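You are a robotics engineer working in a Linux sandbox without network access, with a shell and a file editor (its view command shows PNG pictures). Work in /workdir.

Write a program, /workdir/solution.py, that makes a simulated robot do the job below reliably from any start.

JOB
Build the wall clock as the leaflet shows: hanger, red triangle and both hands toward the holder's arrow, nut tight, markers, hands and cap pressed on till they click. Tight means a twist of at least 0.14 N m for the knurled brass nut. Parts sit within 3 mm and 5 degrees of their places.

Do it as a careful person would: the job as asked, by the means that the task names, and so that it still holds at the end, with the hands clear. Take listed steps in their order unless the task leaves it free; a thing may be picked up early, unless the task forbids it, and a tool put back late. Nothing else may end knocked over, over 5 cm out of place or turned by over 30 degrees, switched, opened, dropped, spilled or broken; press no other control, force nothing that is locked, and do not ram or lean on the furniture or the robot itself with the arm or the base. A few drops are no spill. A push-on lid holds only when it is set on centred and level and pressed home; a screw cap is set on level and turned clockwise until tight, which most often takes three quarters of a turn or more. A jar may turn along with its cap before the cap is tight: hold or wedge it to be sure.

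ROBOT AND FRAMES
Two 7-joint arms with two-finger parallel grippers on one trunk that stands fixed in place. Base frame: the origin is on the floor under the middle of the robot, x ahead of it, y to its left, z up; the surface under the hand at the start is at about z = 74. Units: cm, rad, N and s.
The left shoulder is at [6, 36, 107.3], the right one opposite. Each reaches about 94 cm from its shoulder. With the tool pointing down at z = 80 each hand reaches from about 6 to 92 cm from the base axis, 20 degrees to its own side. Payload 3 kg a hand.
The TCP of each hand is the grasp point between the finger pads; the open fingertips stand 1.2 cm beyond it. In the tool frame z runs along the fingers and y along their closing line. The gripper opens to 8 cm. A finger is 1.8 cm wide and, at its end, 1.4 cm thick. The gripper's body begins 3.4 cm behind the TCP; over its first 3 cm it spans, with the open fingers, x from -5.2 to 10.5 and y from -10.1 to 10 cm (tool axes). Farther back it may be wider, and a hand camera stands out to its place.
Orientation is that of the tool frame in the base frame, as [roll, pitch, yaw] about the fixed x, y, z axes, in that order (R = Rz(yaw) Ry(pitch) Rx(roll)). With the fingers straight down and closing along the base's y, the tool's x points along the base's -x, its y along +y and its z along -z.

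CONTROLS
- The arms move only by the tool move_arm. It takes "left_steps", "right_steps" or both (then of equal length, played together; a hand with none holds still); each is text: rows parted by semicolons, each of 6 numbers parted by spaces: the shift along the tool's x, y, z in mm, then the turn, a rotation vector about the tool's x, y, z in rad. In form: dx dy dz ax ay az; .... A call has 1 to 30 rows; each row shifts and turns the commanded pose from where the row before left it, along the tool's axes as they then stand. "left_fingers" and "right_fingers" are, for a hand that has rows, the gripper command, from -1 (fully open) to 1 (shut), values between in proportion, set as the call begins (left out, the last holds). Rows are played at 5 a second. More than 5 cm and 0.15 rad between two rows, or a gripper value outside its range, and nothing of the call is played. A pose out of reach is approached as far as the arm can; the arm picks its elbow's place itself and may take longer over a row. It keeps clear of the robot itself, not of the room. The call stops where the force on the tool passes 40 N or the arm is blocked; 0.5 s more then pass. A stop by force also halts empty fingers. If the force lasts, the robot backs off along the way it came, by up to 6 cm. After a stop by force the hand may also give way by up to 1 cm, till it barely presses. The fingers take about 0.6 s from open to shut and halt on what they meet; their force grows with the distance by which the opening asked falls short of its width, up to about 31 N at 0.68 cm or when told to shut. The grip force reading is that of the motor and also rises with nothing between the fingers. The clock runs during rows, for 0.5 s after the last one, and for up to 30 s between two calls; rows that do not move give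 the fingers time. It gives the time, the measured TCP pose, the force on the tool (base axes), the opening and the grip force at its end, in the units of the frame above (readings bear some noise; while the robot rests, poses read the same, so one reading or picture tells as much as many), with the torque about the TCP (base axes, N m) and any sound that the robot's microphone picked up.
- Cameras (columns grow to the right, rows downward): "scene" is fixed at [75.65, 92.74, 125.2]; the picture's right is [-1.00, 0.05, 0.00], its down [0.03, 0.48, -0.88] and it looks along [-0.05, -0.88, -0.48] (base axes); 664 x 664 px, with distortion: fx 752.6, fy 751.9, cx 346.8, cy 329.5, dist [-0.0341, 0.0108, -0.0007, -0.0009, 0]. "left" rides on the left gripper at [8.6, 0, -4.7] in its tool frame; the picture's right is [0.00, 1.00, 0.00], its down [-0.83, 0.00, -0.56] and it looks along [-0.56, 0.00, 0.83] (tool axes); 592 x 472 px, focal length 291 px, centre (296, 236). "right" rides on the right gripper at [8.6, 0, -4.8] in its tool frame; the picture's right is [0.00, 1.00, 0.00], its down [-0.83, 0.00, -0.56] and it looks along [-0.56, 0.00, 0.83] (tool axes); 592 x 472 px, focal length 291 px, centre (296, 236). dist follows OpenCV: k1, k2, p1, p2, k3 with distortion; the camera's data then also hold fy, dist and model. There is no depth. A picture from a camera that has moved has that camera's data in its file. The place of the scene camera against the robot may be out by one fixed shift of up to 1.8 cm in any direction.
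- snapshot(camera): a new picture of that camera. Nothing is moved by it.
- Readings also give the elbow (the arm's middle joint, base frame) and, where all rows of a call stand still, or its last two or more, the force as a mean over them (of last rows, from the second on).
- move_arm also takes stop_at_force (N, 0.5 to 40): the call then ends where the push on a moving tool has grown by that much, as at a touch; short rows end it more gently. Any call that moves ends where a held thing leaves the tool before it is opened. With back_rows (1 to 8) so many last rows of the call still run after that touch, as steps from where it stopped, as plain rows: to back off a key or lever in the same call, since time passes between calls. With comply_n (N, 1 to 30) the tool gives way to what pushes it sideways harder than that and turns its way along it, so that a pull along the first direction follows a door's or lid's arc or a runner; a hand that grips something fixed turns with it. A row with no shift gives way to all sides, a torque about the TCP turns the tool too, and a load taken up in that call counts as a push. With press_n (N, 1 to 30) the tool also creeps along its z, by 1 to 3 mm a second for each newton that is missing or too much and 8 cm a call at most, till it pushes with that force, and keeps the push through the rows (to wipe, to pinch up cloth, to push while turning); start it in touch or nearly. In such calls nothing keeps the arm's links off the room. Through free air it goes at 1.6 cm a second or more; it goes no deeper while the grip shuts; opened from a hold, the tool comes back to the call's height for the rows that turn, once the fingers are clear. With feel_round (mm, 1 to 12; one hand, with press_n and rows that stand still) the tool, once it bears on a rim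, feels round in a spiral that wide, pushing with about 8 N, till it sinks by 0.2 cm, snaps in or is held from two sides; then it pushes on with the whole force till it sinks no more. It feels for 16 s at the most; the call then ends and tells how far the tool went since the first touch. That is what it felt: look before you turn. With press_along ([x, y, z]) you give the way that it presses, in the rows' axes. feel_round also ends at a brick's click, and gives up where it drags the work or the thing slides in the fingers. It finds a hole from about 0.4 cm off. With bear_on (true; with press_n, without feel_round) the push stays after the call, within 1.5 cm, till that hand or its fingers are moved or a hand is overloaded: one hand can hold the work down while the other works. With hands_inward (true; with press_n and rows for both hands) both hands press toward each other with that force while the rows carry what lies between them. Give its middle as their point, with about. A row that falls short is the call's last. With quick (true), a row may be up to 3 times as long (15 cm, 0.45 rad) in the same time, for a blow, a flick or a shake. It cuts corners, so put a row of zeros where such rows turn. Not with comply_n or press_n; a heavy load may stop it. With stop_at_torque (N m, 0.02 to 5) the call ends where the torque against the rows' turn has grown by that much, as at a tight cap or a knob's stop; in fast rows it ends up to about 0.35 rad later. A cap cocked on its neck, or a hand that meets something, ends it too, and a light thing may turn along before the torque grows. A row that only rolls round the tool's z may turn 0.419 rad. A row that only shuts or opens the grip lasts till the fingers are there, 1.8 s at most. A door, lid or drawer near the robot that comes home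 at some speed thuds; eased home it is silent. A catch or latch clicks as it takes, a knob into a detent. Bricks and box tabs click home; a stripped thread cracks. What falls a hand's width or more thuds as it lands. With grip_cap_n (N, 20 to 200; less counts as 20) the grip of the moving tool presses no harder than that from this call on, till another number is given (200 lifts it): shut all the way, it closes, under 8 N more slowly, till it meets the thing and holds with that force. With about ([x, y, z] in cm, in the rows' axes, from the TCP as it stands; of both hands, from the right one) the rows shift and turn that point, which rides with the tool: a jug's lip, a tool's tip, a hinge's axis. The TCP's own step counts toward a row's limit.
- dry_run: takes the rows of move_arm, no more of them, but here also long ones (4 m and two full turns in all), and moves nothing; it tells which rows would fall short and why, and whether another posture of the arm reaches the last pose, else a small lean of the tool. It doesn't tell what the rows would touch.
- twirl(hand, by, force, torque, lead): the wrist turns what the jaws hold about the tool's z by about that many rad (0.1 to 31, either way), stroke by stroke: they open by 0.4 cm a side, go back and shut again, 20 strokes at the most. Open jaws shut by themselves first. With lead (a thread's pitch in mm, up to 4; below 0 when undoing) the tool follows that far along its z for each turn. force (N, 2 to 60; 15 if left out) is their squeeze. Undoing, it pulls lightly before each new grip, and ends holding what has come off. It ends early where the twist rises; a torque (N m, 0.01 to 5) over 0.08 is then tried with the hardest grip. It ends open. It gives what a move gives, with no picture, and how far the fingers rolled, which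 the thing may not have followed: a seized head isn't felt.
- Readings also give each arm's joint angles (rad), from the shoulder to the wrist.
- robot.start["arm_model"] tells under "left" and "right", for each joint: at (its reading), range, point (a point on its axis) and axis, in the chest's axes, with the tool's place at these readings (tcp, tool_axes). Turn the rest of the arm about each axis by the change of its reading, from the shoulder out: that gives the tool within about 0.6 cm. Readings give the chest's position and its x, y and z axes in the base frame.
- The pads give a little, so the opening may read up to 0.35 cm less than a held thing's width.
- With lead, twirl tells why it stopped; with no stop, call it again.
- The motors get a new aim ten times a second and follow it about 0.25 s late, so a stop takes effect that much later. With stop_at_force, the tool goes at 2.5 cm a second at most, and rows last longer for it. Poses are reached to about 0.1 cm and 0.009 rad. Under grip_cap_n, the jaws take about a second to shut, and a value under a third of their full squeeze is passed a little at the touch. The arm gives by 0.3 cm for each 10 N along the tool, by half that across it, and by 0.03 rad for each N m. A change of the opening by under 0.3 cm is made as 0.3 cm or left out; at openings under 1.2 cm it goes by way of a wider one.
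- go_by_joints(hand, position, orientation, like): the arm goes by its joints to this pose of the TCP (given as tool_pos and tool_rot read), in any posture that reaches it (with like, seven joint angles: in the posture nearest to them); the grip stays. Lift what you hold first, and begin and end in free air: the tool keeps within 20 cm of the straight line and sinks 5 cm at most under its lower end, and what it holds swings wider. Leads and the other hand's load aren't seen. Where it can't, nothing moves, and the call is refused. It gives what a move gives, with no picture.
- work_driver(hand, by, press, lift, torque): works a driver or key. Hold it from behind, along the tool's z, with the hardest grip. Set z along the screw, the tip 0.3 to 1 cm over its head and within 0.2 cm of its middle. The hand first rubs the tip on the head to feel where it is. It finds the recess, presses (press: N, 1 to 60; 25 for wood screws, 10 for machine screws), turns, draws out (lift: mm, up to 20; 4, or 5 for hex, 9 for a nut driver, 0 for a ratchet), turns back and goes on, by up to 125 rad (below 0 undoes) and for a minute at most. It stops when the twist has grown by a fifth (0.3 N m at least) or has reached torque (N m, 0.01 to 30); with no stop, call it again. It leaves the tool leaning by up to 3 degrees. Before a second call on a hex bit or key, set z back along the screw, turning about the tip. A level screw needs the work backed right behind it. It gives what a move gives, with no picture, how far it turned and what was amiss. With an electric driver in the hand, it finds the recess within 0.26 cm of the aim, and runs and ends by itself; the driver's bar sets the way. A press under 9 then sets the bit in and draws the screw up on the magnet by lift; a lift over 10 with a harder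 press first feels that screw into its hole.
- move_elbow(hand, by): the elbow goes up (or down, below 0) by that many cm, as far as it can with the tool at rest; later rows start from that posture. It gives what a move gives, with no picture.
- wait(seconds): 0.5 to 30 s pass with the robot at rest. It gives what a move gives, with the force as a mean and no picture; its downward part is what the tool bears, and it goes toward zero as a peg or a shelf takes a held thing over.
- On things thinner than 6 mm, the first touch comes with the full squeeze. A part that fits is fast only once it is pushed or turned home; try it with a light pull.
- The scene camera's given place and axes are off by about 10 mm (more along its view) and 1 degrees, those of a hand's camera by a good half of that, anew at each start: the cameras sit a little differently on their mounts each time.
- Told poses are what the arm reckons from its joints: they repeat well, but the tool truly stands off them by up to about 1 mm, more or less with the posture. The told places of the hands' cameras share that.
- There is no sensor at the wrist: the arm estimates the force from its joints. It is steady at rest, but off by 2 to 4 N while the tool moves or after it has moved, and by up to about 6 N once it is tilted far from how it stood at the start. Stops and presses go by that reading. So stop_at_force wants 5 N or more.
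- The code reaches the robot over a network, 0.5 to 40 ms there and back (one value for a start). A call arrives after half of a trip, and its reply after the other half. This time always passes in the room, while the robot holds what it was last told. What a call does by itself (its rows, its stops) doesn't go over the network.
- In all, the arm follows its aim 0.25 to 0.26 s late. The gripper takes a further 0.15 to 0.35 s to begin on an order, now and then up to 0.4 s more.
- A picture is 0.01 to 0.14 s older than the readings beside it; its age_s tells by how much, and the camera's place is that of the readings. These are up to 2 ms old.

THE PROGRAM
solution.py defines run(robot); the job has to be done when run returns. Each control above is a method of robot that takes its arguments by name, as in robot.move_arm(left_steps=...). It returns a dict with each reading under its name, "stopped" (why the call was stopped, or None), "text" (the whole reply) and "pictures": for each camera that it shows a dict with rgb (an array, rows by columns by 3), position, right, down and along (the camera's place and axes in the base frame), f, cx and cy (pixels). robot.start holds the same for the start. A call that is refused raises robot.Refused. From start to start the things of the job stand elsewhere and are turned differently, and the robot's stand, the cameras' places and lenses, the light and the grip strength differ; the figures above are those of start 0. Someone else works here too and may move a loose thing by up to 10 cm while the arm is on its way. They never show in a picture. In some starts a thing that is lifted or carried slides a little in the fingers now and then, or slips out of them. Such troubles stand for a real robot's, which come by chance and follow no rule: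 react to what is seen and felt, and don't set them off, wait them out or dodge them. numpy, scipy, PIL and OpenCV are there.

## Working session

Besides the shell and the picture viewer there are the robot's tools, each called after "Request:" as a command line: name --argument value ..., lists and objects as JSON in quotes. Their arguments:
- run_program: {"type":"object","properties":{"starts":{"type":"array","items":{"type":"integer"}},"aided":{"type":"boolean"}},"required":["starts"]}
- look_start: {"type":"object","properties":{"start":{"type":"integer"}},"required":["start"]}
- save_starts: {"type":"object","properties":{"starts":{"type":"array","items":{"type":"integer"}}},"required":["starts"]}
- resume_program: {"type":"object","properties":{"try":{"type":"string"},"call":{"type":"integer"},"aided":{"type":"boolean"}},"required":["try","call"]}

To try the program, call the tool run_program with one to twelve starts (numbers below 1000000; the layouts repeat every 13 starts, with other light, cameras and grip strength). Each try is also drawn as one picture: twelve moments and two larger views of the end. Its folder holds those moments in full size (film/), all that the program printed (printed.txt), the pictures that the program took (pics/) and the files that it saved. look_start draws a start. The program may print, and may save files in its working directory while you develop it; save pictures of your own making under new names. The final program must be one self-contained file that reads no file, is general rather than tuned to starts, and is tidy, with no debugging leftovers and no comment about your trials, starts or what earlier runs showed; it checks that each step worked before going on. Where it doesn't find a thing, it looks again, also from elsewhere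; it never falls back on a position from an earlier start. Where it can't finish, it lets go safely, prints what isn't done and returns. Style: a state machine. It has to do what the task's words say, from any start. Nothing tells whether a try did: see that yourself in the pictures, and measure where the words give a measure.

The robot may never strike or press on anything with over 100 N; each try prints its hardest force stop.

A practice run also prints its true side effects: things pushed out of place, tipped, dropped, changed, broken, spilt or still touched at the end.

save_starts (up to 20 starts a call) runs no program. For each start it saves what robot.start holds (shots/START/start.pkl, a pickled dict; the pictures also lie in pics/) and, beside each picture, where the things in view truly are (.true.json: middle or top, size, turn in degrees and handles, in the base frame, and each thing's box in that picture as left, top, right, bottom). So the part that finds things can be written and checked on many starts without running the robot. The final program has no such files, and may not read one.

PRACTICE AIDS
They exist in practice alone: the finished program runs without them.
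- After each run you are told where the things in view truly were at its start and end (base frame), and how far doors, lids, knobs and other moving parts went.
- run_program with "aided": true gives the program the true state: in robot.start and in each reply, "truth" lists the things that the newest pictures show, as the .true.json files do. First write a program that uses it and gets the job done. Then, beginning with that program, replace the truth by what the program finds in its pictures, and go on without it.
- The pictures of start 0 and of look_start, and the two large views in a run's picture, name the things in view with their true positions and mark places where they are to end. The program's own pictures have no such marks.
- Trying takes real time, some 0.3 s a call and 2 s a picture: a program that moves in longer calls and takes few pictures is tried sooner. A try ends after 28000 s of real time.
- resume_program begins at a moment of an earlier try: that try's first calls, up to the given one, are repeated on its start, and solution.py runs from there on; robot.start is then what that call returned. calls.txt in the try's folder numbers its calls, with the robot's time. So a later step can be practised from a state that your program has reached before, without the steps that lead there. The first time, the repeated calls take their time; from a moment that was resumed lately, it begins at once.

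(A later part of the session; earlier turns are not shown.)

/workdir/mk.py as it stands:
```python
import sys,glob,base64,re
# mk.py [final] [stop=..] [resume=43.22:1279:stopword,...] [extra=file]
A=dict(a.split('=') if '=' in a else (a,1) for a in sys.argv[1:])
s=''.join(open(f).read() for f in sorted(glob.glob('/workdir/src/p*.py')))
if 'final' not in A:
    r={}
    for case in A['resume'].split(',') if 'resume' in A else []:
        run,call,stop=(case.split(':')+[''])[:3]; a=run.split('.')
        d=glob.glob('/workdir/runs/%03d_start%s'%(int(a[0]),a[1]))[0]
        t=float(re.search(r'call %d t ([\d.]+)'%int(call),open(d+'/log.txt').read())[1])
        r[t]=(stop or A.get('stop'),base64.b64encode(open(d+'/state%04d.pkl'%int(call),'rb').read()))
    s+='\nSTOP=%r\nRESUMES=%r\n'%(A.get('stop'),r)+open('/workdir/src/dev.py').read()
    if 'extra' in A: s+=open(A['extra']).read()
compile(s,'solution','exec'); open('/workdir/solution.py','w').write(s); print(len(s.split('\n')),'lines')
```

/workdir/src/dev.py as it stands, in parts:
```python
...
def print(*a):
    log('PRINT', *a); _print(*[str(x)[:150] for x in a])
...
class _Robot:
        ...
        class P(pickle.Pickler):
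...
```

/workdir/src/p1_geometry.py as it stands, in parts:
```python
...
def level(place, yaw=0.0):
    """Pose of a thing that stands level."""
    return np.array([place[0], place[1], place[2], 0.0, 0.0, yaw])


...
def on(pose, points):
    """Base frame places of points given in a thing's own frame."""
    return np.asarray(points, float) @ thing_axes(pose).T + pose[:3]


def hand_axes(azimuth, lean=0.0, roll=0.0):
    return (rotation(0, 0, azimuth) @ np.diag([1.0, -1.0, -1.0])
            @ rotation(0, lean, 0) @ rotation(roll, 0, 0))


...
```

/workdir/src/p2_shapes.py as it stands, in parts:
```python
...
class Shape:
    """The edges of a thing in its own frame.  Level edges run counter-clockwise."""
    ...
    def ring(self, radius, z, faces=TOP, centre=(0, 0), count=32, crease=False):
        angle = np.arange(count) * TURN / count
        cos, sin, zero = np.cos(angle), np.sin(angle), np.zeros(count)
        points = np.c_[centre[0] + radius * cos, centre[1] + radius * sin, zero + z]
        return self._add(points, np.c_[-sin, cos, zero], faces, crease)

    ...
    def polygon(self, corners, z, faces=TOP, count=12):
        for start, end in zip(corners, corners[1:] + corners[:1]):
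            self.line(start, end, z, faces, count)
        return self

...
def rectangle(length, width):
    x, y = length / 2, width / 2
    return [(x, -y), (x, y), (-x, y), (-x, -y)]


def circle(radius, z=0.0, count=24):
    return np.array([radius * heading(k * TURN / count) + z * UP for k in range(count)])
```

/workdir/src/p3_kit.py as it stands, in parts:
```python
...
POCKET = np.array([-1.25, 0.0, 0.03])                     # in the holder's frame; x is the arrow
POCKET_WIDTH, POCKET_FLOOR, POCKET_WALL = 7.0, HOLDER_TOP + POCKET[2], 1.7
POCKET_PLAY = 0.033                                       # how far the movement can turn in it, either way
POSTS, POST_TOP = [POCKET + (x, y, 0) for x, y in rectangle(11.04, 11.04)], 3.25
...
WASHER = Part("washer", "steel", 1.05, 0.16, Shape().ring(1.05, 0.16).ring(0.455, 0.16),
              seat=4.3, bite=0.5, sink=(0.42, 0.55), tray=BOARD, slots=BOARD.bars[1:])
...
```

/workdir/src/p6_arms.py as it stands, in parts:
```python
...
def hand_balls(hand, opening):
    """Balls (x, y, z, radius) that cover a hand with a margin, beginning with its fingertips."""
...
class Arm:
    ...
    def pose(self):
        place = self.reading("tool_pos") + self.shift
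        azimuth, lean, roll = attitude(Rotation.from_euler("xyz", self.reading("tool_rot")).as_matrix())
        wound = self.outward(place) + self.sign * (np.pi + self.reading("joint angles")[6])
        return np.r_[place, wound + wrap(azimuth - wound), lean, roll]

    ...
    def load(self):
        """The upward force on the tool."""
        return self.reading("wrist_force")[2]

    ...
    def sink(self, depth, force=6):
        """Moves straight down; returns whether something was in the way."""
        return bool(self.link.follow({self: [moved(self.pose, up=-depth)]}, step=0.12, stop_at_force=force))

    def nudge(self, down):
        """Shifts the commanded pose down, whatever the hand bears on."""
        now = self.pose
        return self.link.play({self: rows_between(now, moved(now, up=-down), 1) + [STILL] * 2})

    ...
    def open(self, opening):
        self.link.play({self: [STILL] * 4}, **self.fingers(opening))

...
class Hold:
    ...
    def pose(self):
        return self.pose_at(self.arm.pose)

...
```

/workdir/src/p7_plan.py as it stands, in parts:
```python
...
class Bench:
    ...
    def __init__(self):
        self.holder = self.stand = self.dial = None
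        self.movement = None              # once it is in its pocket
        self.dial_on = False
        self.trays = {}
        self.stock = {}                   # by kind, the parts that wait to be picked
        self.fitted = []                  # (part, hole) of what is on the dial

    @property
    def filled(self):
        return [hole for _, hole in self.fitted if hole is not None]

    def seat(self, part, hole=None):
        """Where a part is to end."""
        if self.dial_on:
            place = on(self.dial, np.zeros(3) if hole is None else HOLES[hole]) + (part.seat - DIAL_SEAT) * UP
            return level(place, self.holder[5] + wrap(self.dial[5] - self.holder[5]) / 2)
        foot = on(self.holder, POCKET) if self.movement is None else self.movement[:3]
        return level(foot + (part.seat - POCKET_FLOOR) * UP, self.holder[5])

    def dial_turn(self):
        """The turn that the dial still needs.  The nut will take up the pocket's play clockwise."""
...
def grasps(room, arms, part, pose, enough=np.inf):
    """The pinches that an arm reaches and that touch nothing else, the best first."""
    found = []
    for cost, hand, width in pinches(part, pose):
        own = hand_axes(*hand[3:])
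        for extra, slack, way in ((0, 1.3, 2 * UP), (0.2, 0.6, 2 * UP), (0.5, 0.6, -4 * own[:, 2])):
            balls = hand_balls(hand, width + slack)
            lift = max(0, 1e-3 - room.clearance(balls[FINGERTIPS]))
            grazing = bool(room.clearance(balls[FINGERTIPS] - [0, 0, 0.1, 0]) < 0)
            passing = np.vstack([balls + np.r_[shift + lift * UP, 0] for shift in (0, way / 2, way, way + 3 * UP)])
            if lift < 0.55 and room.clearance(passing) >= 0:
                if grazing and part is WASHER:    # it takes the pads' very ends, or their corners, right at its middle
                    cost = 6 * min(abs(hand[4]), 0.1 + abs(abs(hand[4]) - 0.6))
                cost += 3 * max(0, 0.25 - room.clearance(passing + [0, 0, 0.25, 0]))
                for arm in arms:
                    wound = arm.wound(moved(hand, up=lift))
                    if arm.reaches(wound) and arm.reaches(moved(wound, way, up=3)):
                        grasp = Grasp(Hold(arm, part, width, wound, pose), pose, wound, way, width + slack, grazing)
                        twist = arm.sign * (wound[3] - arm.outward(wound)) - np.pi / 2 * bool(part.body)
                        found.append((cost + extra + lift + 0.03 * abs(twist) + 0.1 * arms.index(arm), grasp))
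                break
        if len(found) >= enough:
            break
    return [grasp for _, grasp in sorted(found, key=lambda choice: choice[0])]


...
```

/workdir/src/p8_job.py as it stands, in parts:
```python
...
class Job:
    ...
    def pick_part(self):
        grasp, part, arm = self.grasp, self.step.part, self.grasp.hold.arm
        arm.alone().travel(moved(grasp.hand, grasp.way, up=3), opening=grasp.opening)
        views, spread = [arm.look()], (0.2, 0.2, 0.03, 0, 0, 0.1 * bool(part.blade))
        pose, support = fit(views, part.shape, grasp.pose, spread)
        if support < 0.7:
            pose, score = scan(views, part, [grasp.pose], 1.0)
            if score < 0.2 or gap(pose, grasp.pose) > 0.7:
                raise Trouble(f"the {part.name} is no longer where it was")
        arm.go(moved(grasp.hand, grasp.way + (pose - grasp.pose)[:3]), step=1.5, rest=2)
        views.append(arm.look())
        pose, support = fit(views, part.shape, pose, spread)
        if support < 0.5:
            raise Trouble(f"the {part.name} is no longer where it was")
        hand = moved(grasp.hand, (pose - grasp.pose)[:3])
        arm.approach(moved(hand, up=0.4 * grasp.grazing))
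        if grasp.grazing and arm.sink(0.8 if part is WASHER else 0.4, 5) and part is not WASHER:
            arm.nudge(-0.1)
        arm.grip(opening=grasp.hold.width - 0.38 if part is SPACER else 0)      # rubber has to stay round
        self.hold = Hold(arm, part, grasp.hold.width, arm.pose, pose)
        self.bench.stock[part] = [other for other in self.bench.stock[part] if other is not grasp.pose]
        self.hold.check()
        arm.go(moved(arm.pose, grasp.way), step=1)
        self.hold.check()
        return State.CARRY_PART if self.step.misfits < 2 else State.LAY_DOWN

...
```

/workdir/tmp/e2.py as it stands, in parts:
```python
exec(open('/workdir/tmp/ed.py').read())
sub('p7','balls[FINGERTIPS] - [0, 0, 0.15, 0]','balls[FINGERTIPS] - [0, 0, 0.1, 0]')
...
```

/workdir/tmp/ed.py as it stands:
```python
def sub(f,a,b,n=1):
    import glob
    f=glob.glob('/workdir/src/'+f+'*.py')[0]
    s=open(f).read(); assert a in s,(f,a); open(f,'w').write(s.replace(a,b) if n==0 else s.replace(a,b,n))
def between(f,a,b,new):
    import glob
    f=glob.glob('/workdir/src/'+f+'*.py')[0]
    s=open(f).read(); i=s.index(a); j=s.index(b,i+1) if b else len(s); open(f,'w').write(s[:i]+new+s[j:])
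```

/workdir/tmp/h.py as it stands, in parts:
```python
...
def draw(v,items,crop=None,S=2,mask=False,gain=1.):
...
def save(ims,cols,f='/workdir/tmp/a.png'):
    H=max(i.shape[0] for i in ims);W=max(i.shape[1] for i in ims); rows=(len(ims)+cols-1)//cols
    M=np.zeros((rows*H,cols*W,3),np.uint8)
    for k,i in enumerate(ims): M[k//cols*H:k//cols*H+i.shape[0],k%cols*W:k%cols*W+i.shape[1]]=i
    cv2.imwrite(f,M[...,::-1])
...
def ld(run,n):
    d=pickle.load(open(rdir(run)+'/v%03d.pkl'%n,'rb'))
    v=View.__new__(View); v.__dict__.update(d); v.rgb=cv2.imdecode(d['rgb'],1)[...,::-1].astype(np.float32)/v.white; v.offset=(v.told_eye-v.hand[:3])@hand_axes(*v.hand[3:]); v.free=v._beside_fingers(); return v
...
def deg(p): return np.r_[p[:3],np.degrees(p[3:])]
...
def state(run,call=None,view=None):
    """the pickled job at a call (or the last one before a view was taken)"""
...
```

```bash
cd /workdir; grep -v "^      err\|dry_run\|SCAN\|LOOK" runs/044_start25/log.txt | grep -n "STATE\|GRASP\|PRINT\|MOVED\|STOP\|grip_cap_n=200" | cut -c1-170 | head -90; grep "STATE\|GRASP\|MOVED" runs/046_start20/log.txt | cut -c1-140
```

```text
1:STATE find_part red spacer call 122 t 222.5
3:   MOVED clock movement [74.3, 14.9, 78.3] -90.0 0
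4:   MOVED red rubber spacer [75.2, 20.8, 75.1] 61.0 0
5:   MOVED blue resin dial [64.5, 40.4, 80.5] -70.0 0
6:   MOVED steel washer [86.3, -14.5, 75.7] -92.0 0
7:   MOVED knurled brass nut [86.1, -20.5, 75.2] -92.0 0
8:   MOVED large gold marker [64.9, -9.6, 75.6] -97.0 0
9:   MOVED large gold marker [64.5, -13.7, 75.6] -97.0 0
10:   MOVED large gold marker [69.3, -10.1, 75.6] -97.0 0
11:   MOVED large gold marker [68.8, -14.2, 75.6] -97.0 0
12:   MOVED small white marker [64.0, -17.9, 75.6] -97.0 0
13:   MOVED small white marker [63.5, -22.1, 75.6] -97.0 0
14:   MOVED small white marker [63.0, -26.3, 75.6] -97.0 0
15:   MOVED small white marker [62.6, -30.4, 75.6] -97.0 0
16:   MOVED small white marker [68.4, -18.4, 75.6] -97.0 0
17:   MOVED small white marker [67.9, -22.6, 75.6] -97.0 0
18:   MOVED small white marker [67.4, -26.8, 75.6] -97.0 0
30:   GRASP left [ 75.2   20.77   2.17 120.     4.01  -0.  ] lean after 0.07 w 2.8 3.4 [0. 0. 2.] cpu 0.9
31:STATE pick_part red spacer call 133 t 244.3
37:   #139 l 5 [75.28 20.89  2.98] F [ 0.5  1.1 -0.4] tz 0.21 op 3.36 0.0 stop_at_force=5 STOP stopped in row 2 (left hand): the force on the tool changed by as much as w
39:   #141 l 8 [75.26 20.85  3.1 ] F [ 1.   1.3 -1.5] tz 0.19 op 2.46 0.1 grip_cap_n=200 left=0.4
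40:PRINT red spacer: the red spacer is not in the fingers
41:STATE recover red spacer call 141 t 257.3
43:STATE find_part red spacer call 142 t 259.2
57:   GRASP left [ 75.19  20.77   2.24 225.   -12.03  -0.  ] lean after -0.21 w 2.8 4.1 [0. 0. 2.] cpu 0.9
58:STATE pick_part red spacer call 154 t 287.0
65:   #161 l 5 [75.28 20.74  3.06] F [ 1.7 -1.8  0.7] tz 0.13 op 4.1 0.3 stop_at_force=5 STOP stopped in row 5 (left hand): the force on the tool changed by as much as wa
67:   #163 l 8 [75.27 20.74  3.17] F [ 1.6 -1.9  0.2] tz 0.13 op 2.4 0.0 grip_cap_n=200 left=0.4
68:PRINT red spacer: the red spacer is not in the fingers
69:STATE recover red spacer call 163 t 304.6
71:STATE find_part red spacer call 164 t 306.6
106:   GRASP left [ 75.21  20.79   2.17 120.     4.01  -0.  ] lean after 0.07 w 2.8 3.4 [0. 0. 2.] cpu 0.9
107:STATE pick_part red spacer call 201 t 388.9
113:   #207 l 5 [75.18 20.79  2.95] F [ 1.4 -1.3 -1.1] tz 0.08 op 3.44 0.1 stop_at_force=5 STOP stopped in row 4 (left hand): the force on the tool changed by as much as 
115:   #209 l 8 [75.17 20.84  3.04] F [ 1.1 -1.5 -2.5] tz 0.09 op 2.44 0.0 grip_cap_n=200 left=0.4
116:PRINT red spacer: the red spacer is not in the fingers
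117:STATE recover red spacer call 209 t 402.5
119:STATE find_part red spacer call 210 t 404.4
153:STATE drag_part red spacer call 245 t 484.1
155:   #248 l 16 [75.2  20.79  2.52] F [-0.4 -1.8 -0.7] tz 0.21 op 0.0 20.9 stop_at_force=5 STOP stopped in row 15 (left hand): the force on the tool changed by as much a
156:   #249 l 17 [74.69 21.69  2.49] F [-1.2 -2.5  0.1] tz 0.13 op 0.01 0.4 press_n=5 STOP stopped in row 7 (left hand): the force on the tool passed its limit at 40 N (t
159:STATE find_part red spacer call 251 t 497.1
162:   MOVED red rubber spacer [74.9, 21.4, 75.1] 62.0 0
194:   GRASP left [ 74.91  21.35   2.35 300.    32.09  -0.  ] lean after 0.56 w 2.8 4.1 [0. 0. 2.] cpu 1.0
195:STATE pick_part red spacer call 287 t 573.0
203:   #295 l 8 [74.97 21.31  2.4 ] F [-1.4 -3.8  0.9] tz 0.3 op 2.15 19.1 grip_cap_n=200 left=0.4 STOP stopped in row 3 (left hand): the held thing left the tool; the co
204:PRINT red spacer: the red spacer is not in the fingers
205:STATE recover red spacer call 295 t 590.6
208:STATE find_part red spacer call 297 t 594.3
284:   GRASP left [ 74.98  21.22   2.35 300.    32.09  -0.  ] lean after 0.56 w 2.8 4.1 [0. 0. 2.] cpu 1.1
285:STATE pick_part red spacer call 392 t 823.8
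292:   #399 l 5 [75.07 21.2   2.58] F [-0.8 -1.4  0.9] tz 0.26 op 4.1 0.0 stop_at_force=5 STOP stopped in row 5 (left hand): the force on the tool changed by as much as w
294:   #401 l 8 [75.03 21.2   2.78] F [-0.5 -3.2  2.4] tz 0.22 op 2.41 0.9 grip_cap_n=200 left=0.4
295:PRINT red spacer: the red spacer is not in the fingers
296:STATE recover red spacer call 401 t 843.3
298:STATE find_part red spacer call 402 t 845.2
372:   GRASP left [75.07 21.27  2.17 45.   -4.01 -0.  ] lean after -0.07 w 2.8 4.1 [0. 0. 2.] cpu 1.0
373:STATE pick_part red spacer call 493 t 1063.6
379:   #499 l 5 [75.15 21.18  2.89] F [ 0.4 -0.6  1.8] tz 0.17 op 4.06 0.1 stop_at_force=5 STOP stopped in row 4 (left hand): the force on the tool changed by as much as 
381:   #501 l 8 [75.15 21.18  2.89] F [ 0.4 -1.3  0.3] tz 0.16 op 2.38 0.0 grip_cap_n=200 left=0.4
382:PRINT red spacer: the red spacer is not in the fingers
383:STATE recover red spacer call 501 t 1076.7
385:STATE find_part red spacer call 502 t 1078.7
463:STATE drag_part red spacer call 602 t 1305.4
466:   #606 l 16 [75.14 21.27  2.52] F [ 0.7 -2.   0.3] tz 0.15 op 0.0 12.0 stop_at_force=5 STOP stopped in row 14 (left hand): the force on the tool changed by as much a
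470:STATE find_part red spacer call 609 t 1326.4
473:   MOVED red rubber spacer [74.6, 22.3, 75.1] 53.0 0
508:   GRASP left [74.57 22.25  2.28 30.   16.04 -0.  ] lean after 0.28 w 2.8 4.1 [0. 0. 2.] cpu 1.1
509:STATE pick_part red spacer call 650 t 1412.8
516:   #657 l 8 [74.5  22.28  2.31] F [ 0.7 -0.7  1.1] tz 0.13 op 2.18 19.8 grip_cap_n=200 left=0.4 STOP stopped in row 3 (left hand): the held thing left the tool; the c
517:PRINT red spacer: the red spacer is not in the fingers
518:STATE recover red spacer call 657 t 1423.0
521:STATE find_part red spacer call 659 t 1426.7
596:   GRASP left [ 74.52  22.27   2.3  -30.    20.05  -0.  ] lean after 0.35 w 2.8 4.1 [0. 0. 2.] cpu 1.0
597:STATE pick_part red spacer call 753 t 1652.8
603:   #759 l 5 [74.55 22.27  2.58] F [ 2.  -3.  -1.5] tz 0.26 op 4.09 0.1 stop_at_force=5 STOP stopped in row 4 (left hand): the force on the tool changed by as much as 
605:   #761 l 8 [74.55 22.25  2.76] F [ 1.9 -2.7 -0.5] tz 0.18 op 2.39 0.0 grip_cap_n=200 left=0.4
606:PRINT red spacer: the red spacer is not in the fingers
607:STATE recover red spacer call 761 t 1667.3
609:STATE find_part red spacer call 762 t 1669.2
683:   GRASP left [74.51 22.17  2.24 90.   12.03 -0.  ] lean after 0.21 w 2.8 4.1 [0. 0. 2.] cpu 1.0
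684:STATE pick_part red spacer call 855 t 1889.0
690:   #861 l 5 [74.52 22.27  2.53] F [ 0.7  0.1 -0.1] tz 0.35 op 4.09 0.0 stop_at_force=5 STOP stopped in row 4 (left hand): the force on the tool changed by as much as 
692:   #863 l 8 [74.46 22.15  2.66] F [ 2.  -0.5 -0.8] tz 0.23 op 2.4 0.1 grip_cap_n=200 left=0.4
693:PRINT red spacer: the red spacer is not in the fingers
694:STATE recover red spacer call 863 t 1902.1
696:STATE find_part red spacer call 864 t 1904.1
768:STATE drag_part red spacer call 952 t 2117.9
770:   #955 l 16 [74.6  22.26  2.53] F [ 0.7 -0.5 -0.1] tz 0.06 op 0.0 16.7 stop_at_force=5 STOP stopped in row 15 (left hand): the force on the tool changed by as much a
774:STATE find_part red spacer call 958 t 2135.7
STATE tighten_nut tightening the nut call 655 t 1049.4
   MOVED clock movement [74.1, 14.9, 78.3] -90.0 0
   MOVED red rubber spacer [73.0, 15.0, 77.1] -67.0 0
   MOVED blue resin dial [72.9, 14.9, 77.8] -90.0 0
   MOVED steel washer [73.0, 14.9, 78.4] -41.0 0
   MOVED knurled brass nut [72.9, 14.9, 78.9] -21.0 180
   MOVED large gold marker [66.3, -3.9, 75.6] -93.0 0
   MOVED large gold marker [66.0, -8.1, 75.6] -93.0 0
   MOVED large gold marker [70.7, -4.2, 75.6] -93.0 0
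   MOVED large gold marker [70.4, -8.4, 75.6] -93.0 0
   MOVED small white marker [65.8, -12.3, 75.6] -93.0 0
   MOVED small white marker [65.6, -16.5, 75.6] -93.0 0
   MOVED small white marker [65.3, -20.7, 75.6] -93.0 0
   MOVED small white marker [65.1, -24.9, 75.6] -93.0 0
   MOVED small white marker [70.2, -12.6, 75.6] -93.0 0
   MOVED small white marker [70.0, -16.7, 75.6] -93.0 0
   MOVED small white marker [69.7, -20.9, 75.6] -93.0 0
STATE recover nut call 930 t 1402.8
STATE find_part nut call 931 t 1404.7
   GRASP right [ 72.84  14.38   5.78 -89.76 -43.58   0.  ] lean after 2.38 w 2.2 3.5 [0. 0. 2.] cpu 1.5
STATE pick_part nut call 933 t 1410.3
STATE carry_part nut call 941 t 1425.2
STATE lay_down nut call 941 t 1425.2
STATE find_part nut call 947 t 1440.2
   MOVED knurled brass nut [63.3, -39.3, 75.0] -135.0 90
   GRASP right [ 63.53 -39.56   1.59 -45.   -29.84  -0.  ] lean after 1.05 w 2.2 3.5 [0. 0. 2.] cpu 1.2
STATE pick_part nut call 959 t 1457.5
STATE carry_part nut call 966 t 1469.3
STATE lay_down nut call 966 t 1469.3
STATE find_part nut call 971 t 1481.9
   MOVED knurled brass nut [63.0, -39.0, 74.4] 68.0 0
   GRASP right [ 62.95 -38.98   1.52   0.    20.05  -0.  ] lean after 0.35 w 2.2 3.5 [0. 0. 2.] cpu 1.4
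STATE pick_part nut call 980 t 1498.9
STATE carry_part nut call 987 t 1511.5
   MOVED knurled brass nut [72.7, 14.8, 84.0] 105.0 0
   MOVED knurled brass nut [73.1, 14.9, 82.6] 105.0 0
STATE fit_part nut call 994 t 1522.6
STATE check_part nut call 997 t 1531.8
STATE run_down_nut running the nut down call 998 t 1531.8
STATE check_dial aligning the dial call 1037 t 1634.4
STATE turn_dial aligning the dial call 1039 t 1636.1
STATE check_dial aligning the dial call 1055 t 1667.5
STATE tighten_nut tightening the nut call 1058 t 1674.8
STATE find_part gold marker call 1133 t 1771.0
```

```bash
cd /workdir && grep -v "^      err\|dry_run\|SCAN" runs/044_start25/log.txt | awk '/STATE pick_part/{c++} c==7||c==8' | grep -A12 "STATE pick_part" | cut -c1-230; grep -A4 "STATE pick_part" runs/044_start25/log.txt | grep LOOK | awk '{print $2}' | tr '\n' ' '; tail -62 runs/044_start25/log.txt | grep -v "^      err\|dry_run\|SCAN\|LOOK" | cut -c1-170 | head -30
```

```text
STATE pick_part red spacer call 650 t 1412.8
   #651 l 8 [74.59 22.21  7.22] F [ 1.2 -1.5  0. ] tz 0.08 op 4.06 0.0 left=-0.02
   LOOK v255 left [74.59 22.21  7.26 30.08 16.16 -0.09]
   FIT pick_part [255] [74.53 22.23  0.91  0.    0.    0.  ] d [-0.03 -0.02  0.01  0.    0.    0.  ] 0.94 T spacer [74.6, 22.3, 75.1] 53.0 0
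   #653 l 4 [74.53 22.27  4.22] F [ 1.6  0.3 -1. ] tz 0.01 op 4.06 0.1
   LOOK v256 left [74.53 22.27  4.26 30.08 16.16 -0.09]
   FIT pick_part [255, 256] [74.53 22.24  0.9   0.    0.    0.  ] d [ 0.    0.01 -0.    0.    0.    0.  ] 0.95 T spacer [74.6, 22.3, 75.1] 53.0 0
   #655 l 5 [74.51 22.23  2.65] F [ 0.9 -0.3 -0.5] tz 0.2 op 4.06 0.0 stop_at_force=12
   #656 l 5 [74.54 22.26  2.31] F [-0.1 -0.8  2.4] tz 0.17 op 4.06 0.2 stop_at_force=5
   #657 l 8 [74.5  22.28  2.31] F [ 0.7 -0.7  1.1] tz 0.13 op 2.18 19.8 grip_cap_n=200 left=0.4 STOP stopped in row 3 (left hand): the held thing left the tool; the commanded pose is now the measured one
PRINT red spacer: the red spacer is not in the fingers
STATE recover red spacer call 657 t 1423.0
   #658 l 4 [74.5  22.28  2.31] F [ 0.7 -0.2  0.3] tz 0.1 op 3.38 0.1 left=0.16
--
STATE pick_part red spacer call 753 t 1652.8
   #754 l 18 [74.52 22.38  7.28] F [ 1.8 -0.8  0.3] tz 0.03 op 4.1 0.1 left=-0.02
   LOOK v298 left [ 74.52  22.38   7.32 -30.08  20.11  -0.09]
   FIT pick_part [298] [74.52 22.29  0.9   0.    0.    0.  ] d [-0.    0.02  0.    0.    0.    0.  ] 0.92 T spacer [74.5, 22.3, 75.1] 52.0 0
   #756 l 5 [74.56 22.27  4.24] F [ 1.5 -2.7  1.9] tz 0.22 op 4.1 0.0
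   LOOK v299 left [ 74.56  22.27   4.28 -30.08  20.11  -0.09]
   FIT pick_part [298, 299] [74.52 22.28  0.91  0.    0.    0.  ] d [-0.01 -0.01  0.01  0.    0.    0.  ] 0.94 T spacer [74.5, 22.3, 75.1] 52.0 0
   #758 l 5 [74.54 22.21  2.68] F [ 2.9 -3.4 -0.5] tz 0.29 op 4.1 0.0 stop_at_force=12
   #759 l 5 [74.55 22.27  2.58] F [ 2.  -3.  -1.5] tz 0.26 op 4.09 0.1 stop_at_force=5 STOP stopped in row 4 (left hand): the force on the tool changed by as much as was asked; the commanded pose now lies on the row's line
   #760 l 3 [74.55 22.25  2.71] F [ 1.3 -3.4 -1.9] tz 0.25 op 4.1 0.0
   #761 l 8 [74.55 22.25  2.76] F [ 1.9 -2.7 -0.5] tz 0.18 op 2.39 0.0 grip_cap_n=200 left=0.4
PRINT red spacer: the red spacer is not in the fingers
STATE recover red spacer call 761 t 1667.3
v048 v054 v072 v106 v149 v190 v255 v298 v341 v398    #988 l 14 [74.93 23.82  9.96] F [ 1.  -0.9  0.7] tz 0.08 op 8.0 0.1 left=-1.0
   MEAS [394, 395] [74.58 23.43  0.9   0.    0.    0.  ] d [ 0.02 -0.01  0.    0.    0.    0.  ] 0.98 T spacer [74.6, 23.5, 75.1] 52.0 0
   MEAS [394, 395] [74.58 23.43  0.91 -0.22  0.75 30.  ] d [  0.08   0.03  -0.47   9.81 -16.62   0.  ] 0.92 T spacer [74.6, 23.5, 75.1] 52.0 0
   MEAS [394, 395] [74.59 23.43  0.91 -0.68  0.26 60.  ] d [ 0.06  0.05 -0.47 16.68 -9.77  0.  ] 0.92 T spacer [74.6, 23.5, 75.1] 52.0 0
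   MEAS [394, 395] [ 74.8   23.74   2.3  -34.44  83.15  22.5 ] d [-0.01  0.    0.    0.    0.    0.  ] 0.37 T spacer [74.6, 23.5, 75.1] 52.0 0
   #990 l 14 [79.97 16.67  9.61] F [ 1.4 -2.   2.4] tz 0.2 op 8.0 0.0 left=-1.0
   #992 l 14 [82.78 16.19 10.81] F [ 1.2 -1.3 -1.6] tz 0.09 op 8.0 0.0 left=-1.0
   GRASP left [ 74.56  23.44   2.3  -30.    20.05  -0.  ] lean after 0.35 w 2.8 4.1 [0. 0. 2.] cpu 1.0
STATE pick_part red spacer call 994 t 2214.2
   #995 l 16 [74.58 23.43  7.23] F [ 0.4 -0.9 -1.3] tz -0.01 op 4.13 0.0 left=-0.02
   FIT pick_part [398] [74.58 23.46  0.91  0.    0.    0.  ] d [0.01 0.02 0.01 0.   0.   0.  ] 0.92 T spacer [74.6, 23.5, 75.1] 52.0 0
   #997 l 4 [74.59 23.49  4.29] F [ 1.4 -0.8  0.8] tz 0.08 op 4.13 0.0
   FIT pick_part [398, 399] [74.58 23.46  0.9   0.    0.    0.  ] d [ 0.01 -0.   -0.    0.    0.    0.  ] 0.94 T spacer [74.6, 23.5, 75.1] 52.0 0
   #999 l 6 [74.55 23.43  2.61] F [ 1.2 -1.6  0.2] tz 0.15 op 4.13 0.0 stop_at_force=12
   #1000 l 5 [74.55 23.48  2.35] F [ 1.  -1.8  2.4] tz 0.27 op 4.12 0.2 stop_at_force=5
   #1001 l 8 [74.6  23.45  2.36] F [ 1.1 -1.9  3. ] tz 0.2 op 2.54 6.1 grip_cap_n=200 left=0.4
   #1002 l 4 [74.56 23.48  4.24] F [ 0.  -2.3 -1.4] tz 0.16 op 2.54 6.7
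STATE carry_part red spacer call 1002 t 2228.1
   #1004 l 12 [73.05 14.77 11.06] F [ 2.5 -1.3  0.1] tz 0.1 op 2.54 6.4
   MOVED red rubber spacer [73.1, 14.8, 84.1] 63.0 7
   MEAS [400] [72.9  14.76  9.6  -0.12  0.16 12.09] d [-0.12 -0.01  0.    0.    0.    0.  ] 0.75 T spacer [73.1, 14.8, 84.1] 63.0 7
   FIT sight [400] [73.07 14.86  0.9   0.    0.   -0.18] d [ 0.    0.04  0.    0.    0.   -0.1 ] 0.87 T spacer [73.1, 14.8, 84.1] 63.0 7
   #1006 l 4 [73.31 14.89  9.57] F [ 0.9 -0.7 -0.8] tz 0.19 op 2.54 6.9
   MOVED red rubber spacer [73.4, 14.9, 82.6] 63.0 7
   MEAS [401] [73.15 14.89  8.11 -0.12  0.16 12.09] d [-0.02  0.    0.    0.    0.    0.  ] 0.80 T spacer [73.4, 14.9, 82.6] 63.0 7
   FIT sight [401] [73.05 14.86  0.9   0.    0.   -0.08] d [-0.02  0.    0.    0.    0.    0.11] 0.62 T spacer [73.4, 14.9, 82.6] 63.0 7
   #1008 l 3 [73.16 14.88  9.3 ] F [1.6 0.3 0. ] tz 0.02 op 2.54 6.6
STATE fit_part red spacer call 1008 t 2233.8
   #1009 l 30 [73.17 14.86  5.83] F [ 2.2 -0.5  0.9] tz 0.06 op 2.57 8.6 stop_at_force=6
   #1010 l 10 [73.21 14.9   5.78] F [ 2.1 -0.6  0.5] tz 0.07 op 2.57 8.4 stop_at_force=6 STOP stopped in row 5 (left hand): the force on the tool changed by as much as wa
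```

```bash
cd /workdir && cat > tmp/b4.py <<'E'
exec(open('/workdir/tmp/h.py').read())
job=state('44.25',view=298); b=job.bench
pocket=level(on(b.holder,POCKET),b.holder[5]); print(pocket,b.movement)
ims=[]
for n in (47,46,297,298):
    v=ld('44.25',n)
    W=Shape().polygon(rectangle(7,7),0.8,count=30)
    for x,y in rectangle(11.04,11.04): W.ring(.65,POST_TOP-POCKET_FLOOR,centre=(x,y),count=12)
    ims.append(draw(v,[(W,pocket)],crop=(np.array([74.5,19,1.5]),160),S=2.4))
save(ims,2)
E
python tmp/b4.py
```

```text
[72.982 14.908  0.928  0.     0.    -0.   ] [73.067 14.825  0.902  0.     0.    -0.001]
```

View /workdir/tmp/a.png

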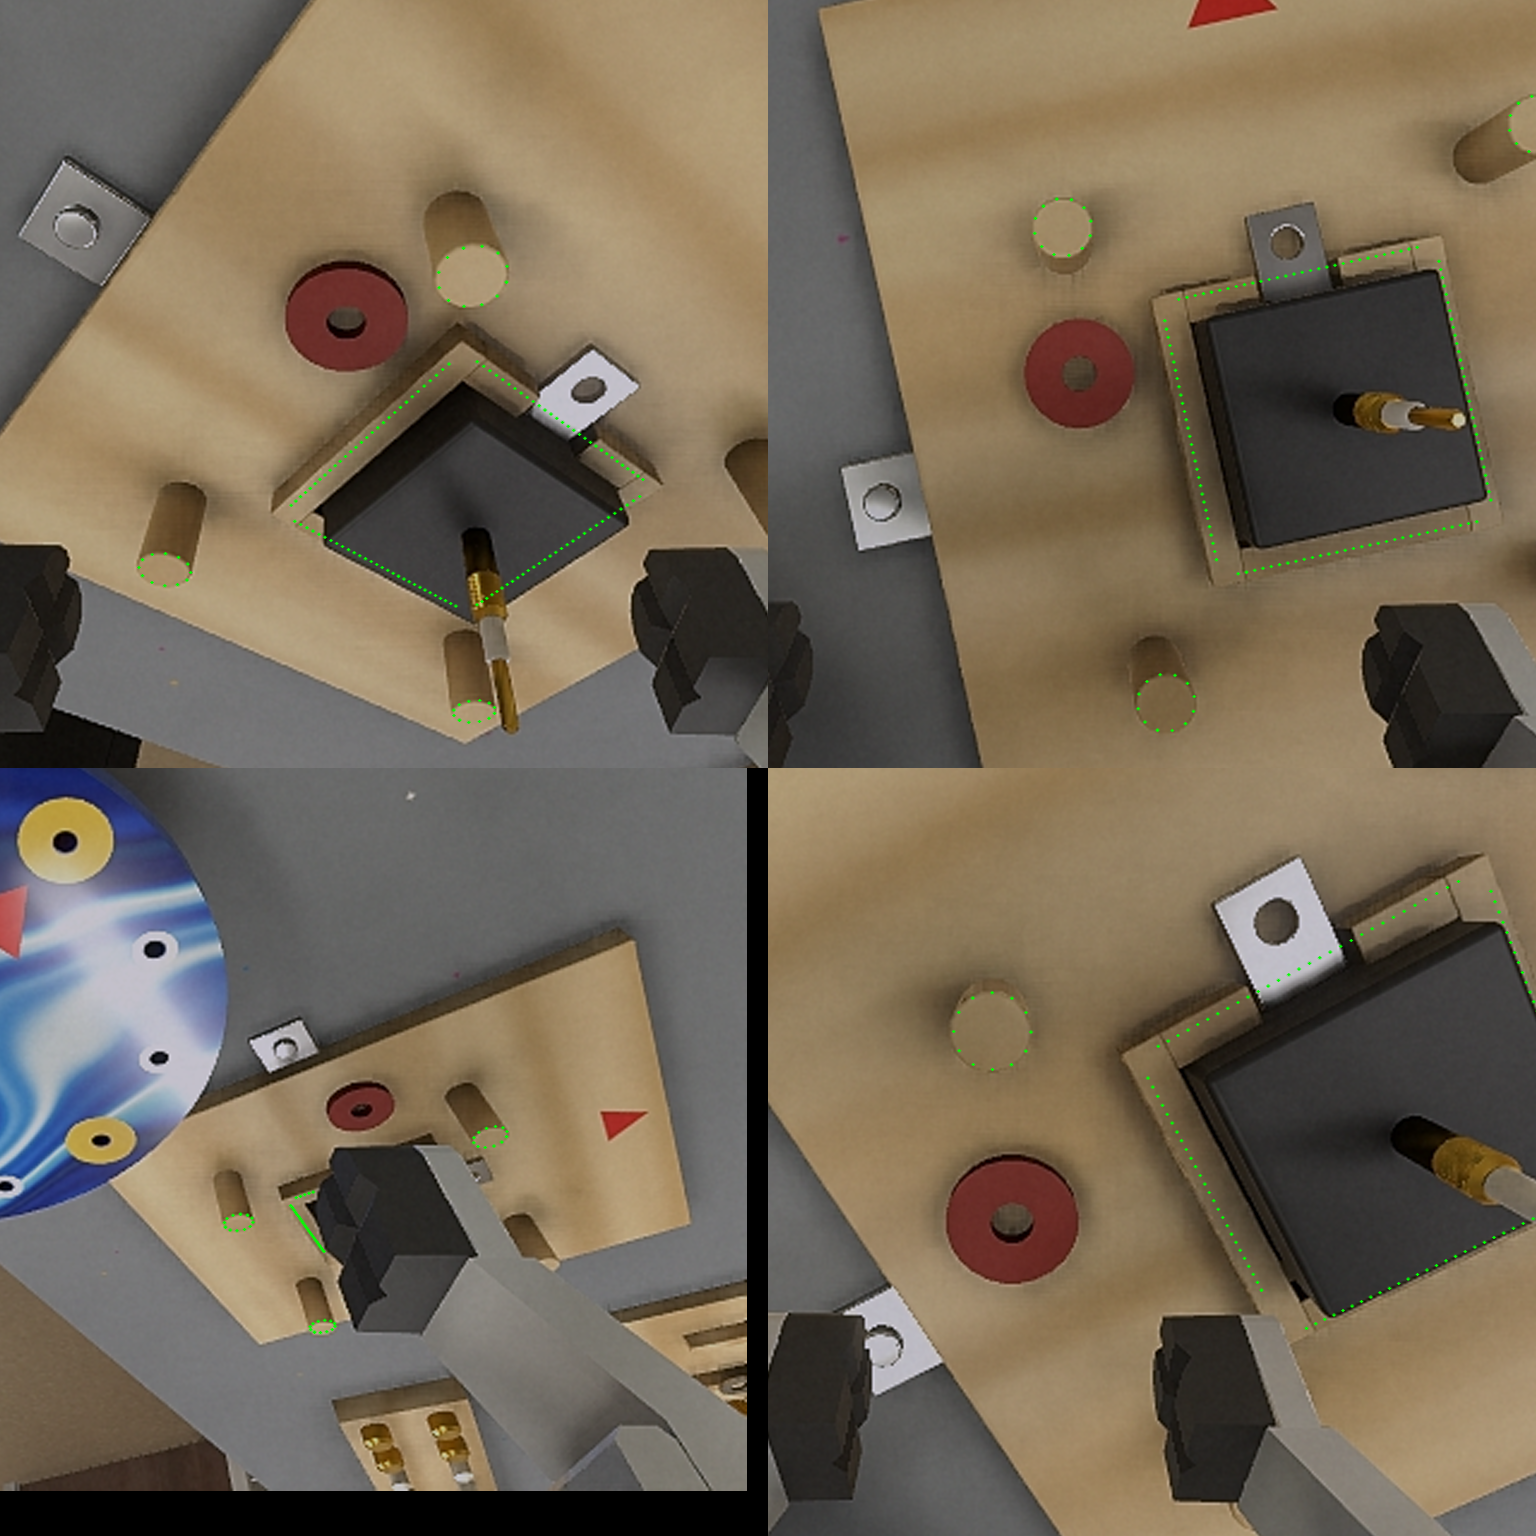

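```bash
cd /workdir && ls runs/044_start25/film | head -30; cat start0/pics/000_scene.json | head -c 700; cat > tmp/b5.py <<'E'
exec(open('/workdir/tmp/h.py').read())
import json
c=json.load(open('start0/pics/000_scene.json')); im=cv2.imread(sorted(glob.glob('shots/0/pics/*scene.png')+glob.glob('start0/pics/000_scene.png'))[0])
A=np.array([c['right'],c['down'],c['along']]); E=np.array(c['position'])
S=4; im=cv2.resize(im,None,fx=S,fy=S,interpolation=cv2.INTER_CUBIC); raw=im.copy()
for hand in (np.array([64.17,24.74,108.24,0,0,0]),):
    B=hand_balls(hand,8); P=(B[:,:3]-E)@A.T; px=P[:,:2]/P[:,2:]*752+[346.8,329.5]
    for q,r,d in zip(px,B[:,3],P[:,2]): cv2.circle(im,tuple((q*S).astype(int)),int(r/d*752*S),(0,255,0),1)
cv2.imwrite('tmp/a.png',np.hstack([raw[:900,1300:2200],im[:900,1300:2200]]))
E
python tmp/b5.py
```

```text
00_0s.png
01_56s.png
02_113s.png
03_188s.png
04_299s.png
05_477s.png
06_782s.png
07_975s.png
08_1206s.png
09_1484s.png
10_1837s.png
11_2256s.png
{"position": [75.65, 92.74, 125.2], "right": [-0.9985, 0.0545, 0.0], "down": [0.0262, 0.4798, -0.877], "along": [-0.0478, -0.8757, -0.4805], "f": 752.6, "cx": 346.8, "cy": 329.5, "fy": 751.9, "dist": [-0.0341, 0.0108, -0.0007, -0.0009, 0], "model": "radial", "age_s": 0.073}
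```

View /workdir/tmp/a.png

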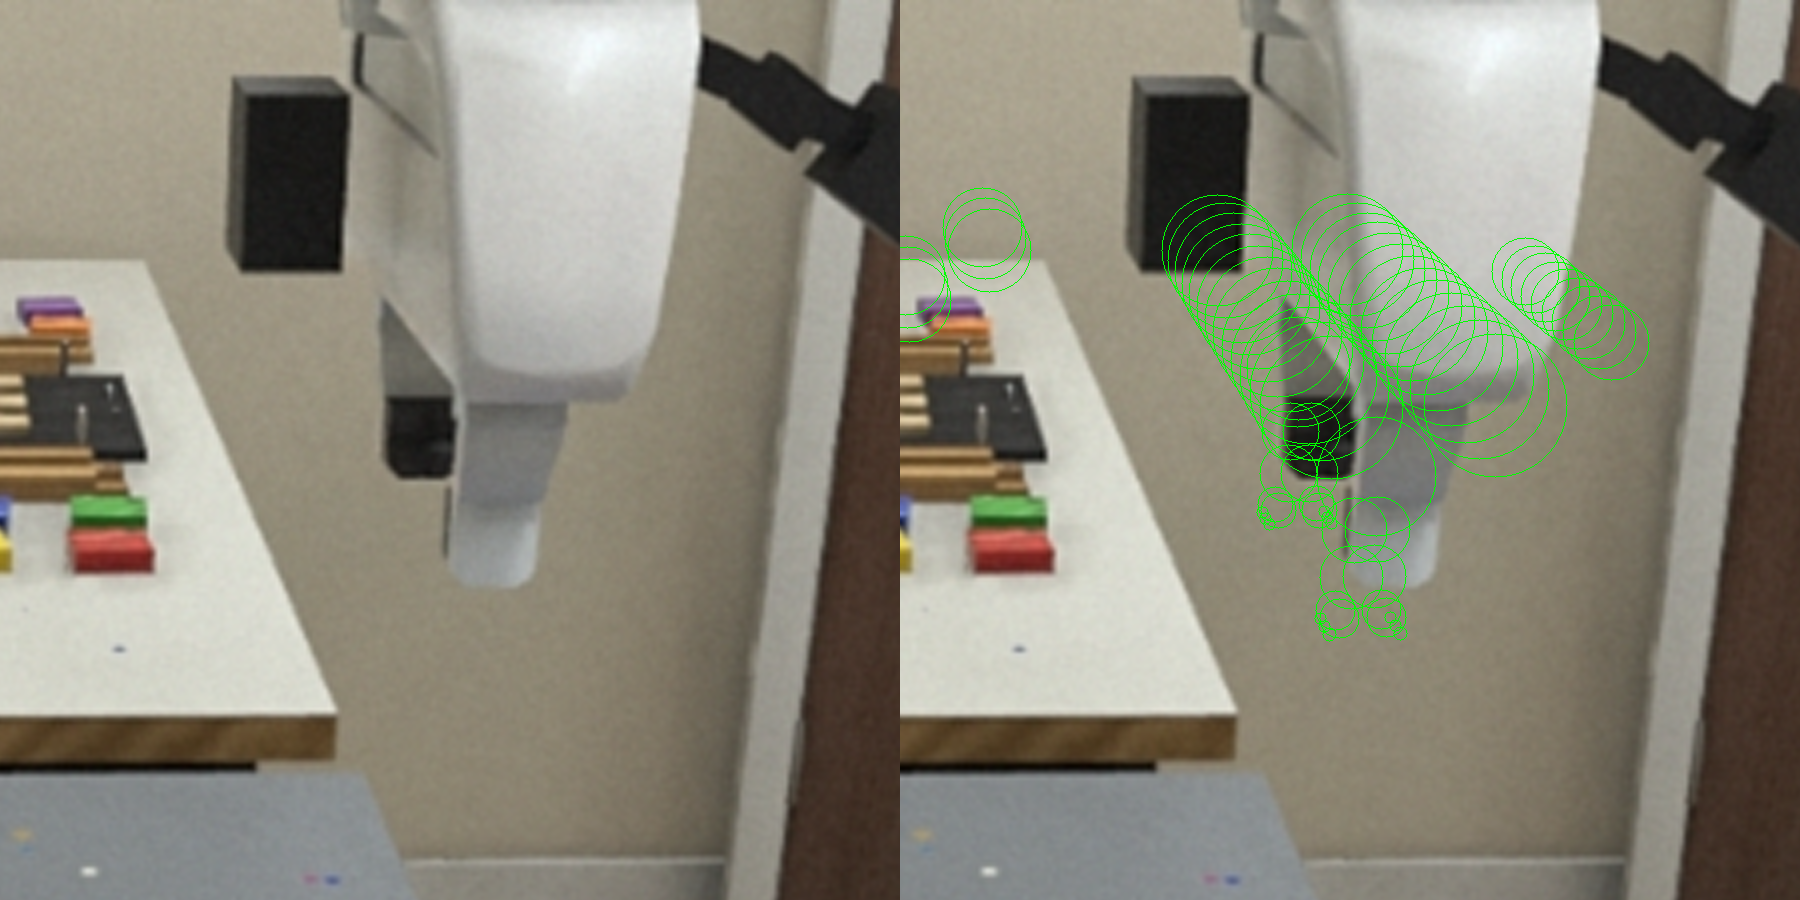

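```bash
cd /workdir && grep -A9 "STATE drag_part" runs/044_start25/log.txt | cut -c1-330 | head -34; cat > tmp/b6.py <<'E'
exec(open('/workdir/tmp/h.py').read())
for c in (251,609,958):
    job=state('44.25',call=c); p=job.left.pose; print(deg(p))
    for z in (2.5,):
        h=np.r_[p[:2],z,p[3:]]; print('shaft tip in tool frame',(np.array([73.05,14.85,7.6])-h[:3])@hand_axes(*h[3:]))
E
python tmp/b6.py; python - <<'E'
import cv2,numpy as np
ims=[cv2.imread('/workdir/runs/044_start25/film/%s.png'%n) for n in ('05_477s','06_782s','09_1484s')]
print(ims[0].shape); cv2.imwrite('/workdir/tmp/a.png',np.hstack(ims))
E
```

```text
STATE drag_part red spacer call 245 t 484.1
   #246 dry_run every row is in reach
   #247 l 12 [75.14 20.79  3.93] F [ 1.7 -1.5 -1.5] tz 0.2 op 0.0 20.8 left=1.0 grip_cap_n=20
   #248 l 16 [75.2  20.79  2.52] F [-0.4 -1.8 -0.7] tz 0.21 op 0.0 20.9 stop_at_force=5 STOP stopped in row 15 (left hand): the force on the tool changed by as much as was asked; the commanded pose now lies on the row's lin
      err [ 0.06  0.    0.39 -0.    0.11  0.  ]
   #249 l 17 [74.69 21.69  2.49] F [-1.2 -2.5  0.1] tz 0.13 op 0.01 0.4 press_n=5 STOP stopped in row 7 (left hand): the force on the tool passed its limit at 40 N (the readings are from after the stop); the commanded
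      err [ 1.49 -2.56 -0.03  0.   -0.11 -0.17]
   #250 l 4 [74.67 21.66  6.5 ] F [ 1.4  0.3 -1. ] tz 0.02 op 0.0 0.2
   #251 l 4 [74.67 21.66  6.5 ] F [ 1.5  0.3 -1. ] tz 0.01 op 2.0 0.1 left=0.5
STATE find_part red spacer call 251 t 497.1
--
STATE drag_part red spacer call 602 t 1305.4
   #603 dry_run every row is in reach
   #604 l 30 [74.99 21.99 11.62] F [ 0.8 -0.5  1.4] tz -0.08 op 0.0 11.7 left=1.0 grip_cap_n=20
   #605 l 5 [75.13 21.27  3.89] F [ 1.1 -1.8 -1.8] tz 0.18 op 0.0 10.9 left=1.0 grip_cap_n=20
   #606 l 16 [75.14 21.27  2.52] F [ 0.7 -2.   0.3] tz 0.15 op 0.0 12.0 stop_at_force=5 STOP stopped in row 14 (left hand): the force on the tool changed by as much as was asked; the commanded pose now lies on the row's lin
      err [0.01 0.   0.43 0.   0.06 0.  ]
   #607 l 10 [74.18 22.95  2.5 ] F [ 2.2 -3.5  3.6] tz 0.12 op 0.0 11.4 press_n=5
      err [ 0.04 -0.05 -0.02  0.11  0.11  0.11]
   #608 l 4 [74.11 23.04  6.19] F [ 1.1 -1.5 -0.7] tz -0.07 op 0.0 11.4
   #609 l 4 [74.11 23.05  6.19] F [ 1.2 -1.6 -0.6] tz -0.08 op 2.0 0.1 left=0.5
--
STATE drag_part red spacer call 952 t 2117.9
   #953 dry_run every row is in reach
   #954 l 12 [74.63 22.19  3.97] F [ 0.4 -0.2 -1.2] tz 0.12 op 0.0 16.9 left=1.0 grip_cap_n=20
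   #955 l 16 [74.6  22.26  2.53] F [ 0.7 -0.5 -0.1] tz 0.06 op 0.0 16.7 stop_at_force=5 STOP stopped in row 15 (left hand): the force on the tool changed by as much as was asked; the commanded pose now lies on the row's lin
      err [-0.03  0.07  0.36  0.    0.    0.  ]
   #956 l 10 [74.69 24.09  2.47] F [ 1.9 -3.8  4.6] tz 0.36 op 0.0 16.3 press_n=5
      err [ 0.09 -0.17 -0.06 -0.   -0.17 -0.11]
   #957 l 4 [74.6  24.19  6.13] F [ 1.7  0.8 -2.2] tz 0.01 op 0.0 16.3
   #958 l 4 [74.6  24.19  6.13] F [ 1.7  0.9 -2.4] tz 0.01 op 2.0 0.0 left=0.5
STATE find_part red spacer call 958 t 2135.7
[74.67  21.66   6.543 77.693 -0.229 -0.32 ]
shaft tip in tool frame [-7.019 -0.103 -5.073]
[ 74.11   23.05    6.233 258.014  -0.172  -0.149]
shaft tip in tool frame [ 8.226 -0.653 -5.126]
[74.6   24.19   6.173 78.667  0.286 -0.091]
shaft tip in tool frame [-9.437  0.324 -5.147]
(400, 640, 3)
```

View /workdir/tmp/a.png

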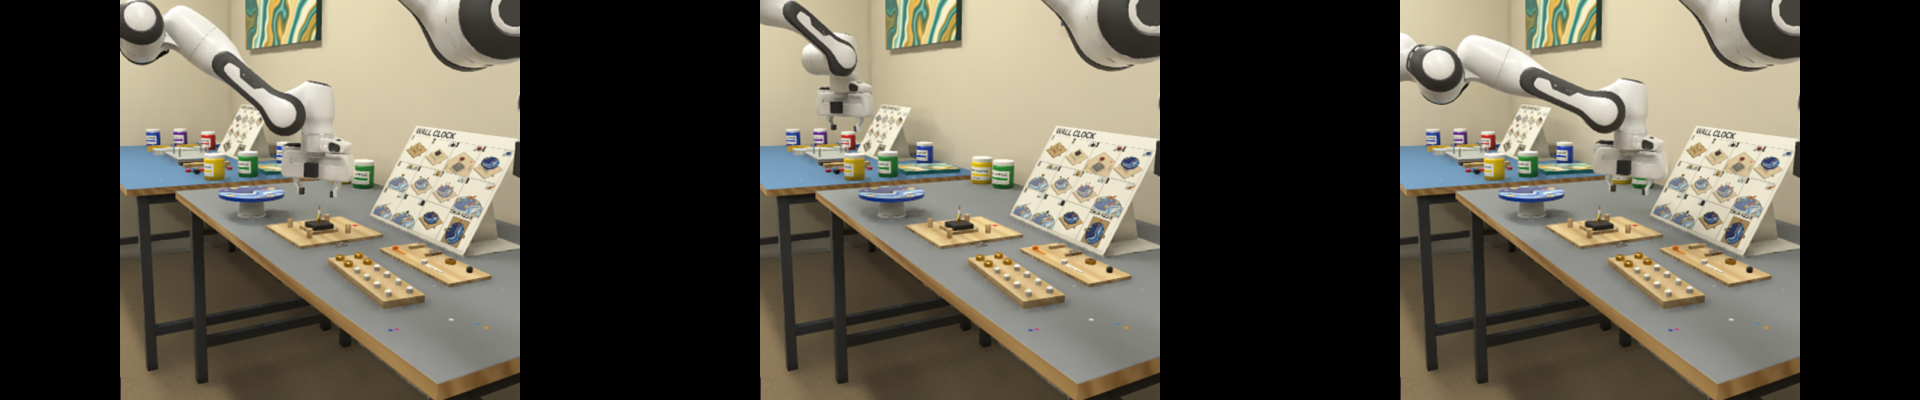

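```bash
cd /workdir && cat > tmp/e3.py <<'E'
exec(open('/workdir/tmp/ed.py').read())
sub('p3','POCKET_WALL = 7.0,','POCKET_WALL = 7.8,')
sub('p3','''    @property
    def extent(self):''','''    @property
    def flat(self):
        return self.height < 0.5

    @property
    def extent(self):''')
sub('p7','if grazing and part is WASHER:    # it','if grazing and part.flat:         # it')
sub('p8','''        if grasp.grazing and arm.sink(0.8 if part is WASHER else 0.4, 5) and part is not WASHER:
            arm.nudge(-0.1)
''','''        if grasp.grazing and arm.graze(hand[2], 0.4 * part.flat) and not part.flat:
            arm.nudge(-0.1)
''')
sub('p6','''    def nudge(self''','''    def graze(self, height, more):
        """Sinks to a height, or up to so much more, till it touches.  An early stop may be the reading's noise."""
        touched = self.sink(self.pose[2] - height + more, 5)
        return self.sink(self.pose[2] - height + more, 7) if self.pose[2] > height + 0.15 else touched

    def nudge(self''')
E
python tmp/e3.py; python mk.py "resume=43.25:122:lift_dial,43.17:868:pressing the white,43.22:1241:zzz"
```

```text
2341 lines
```

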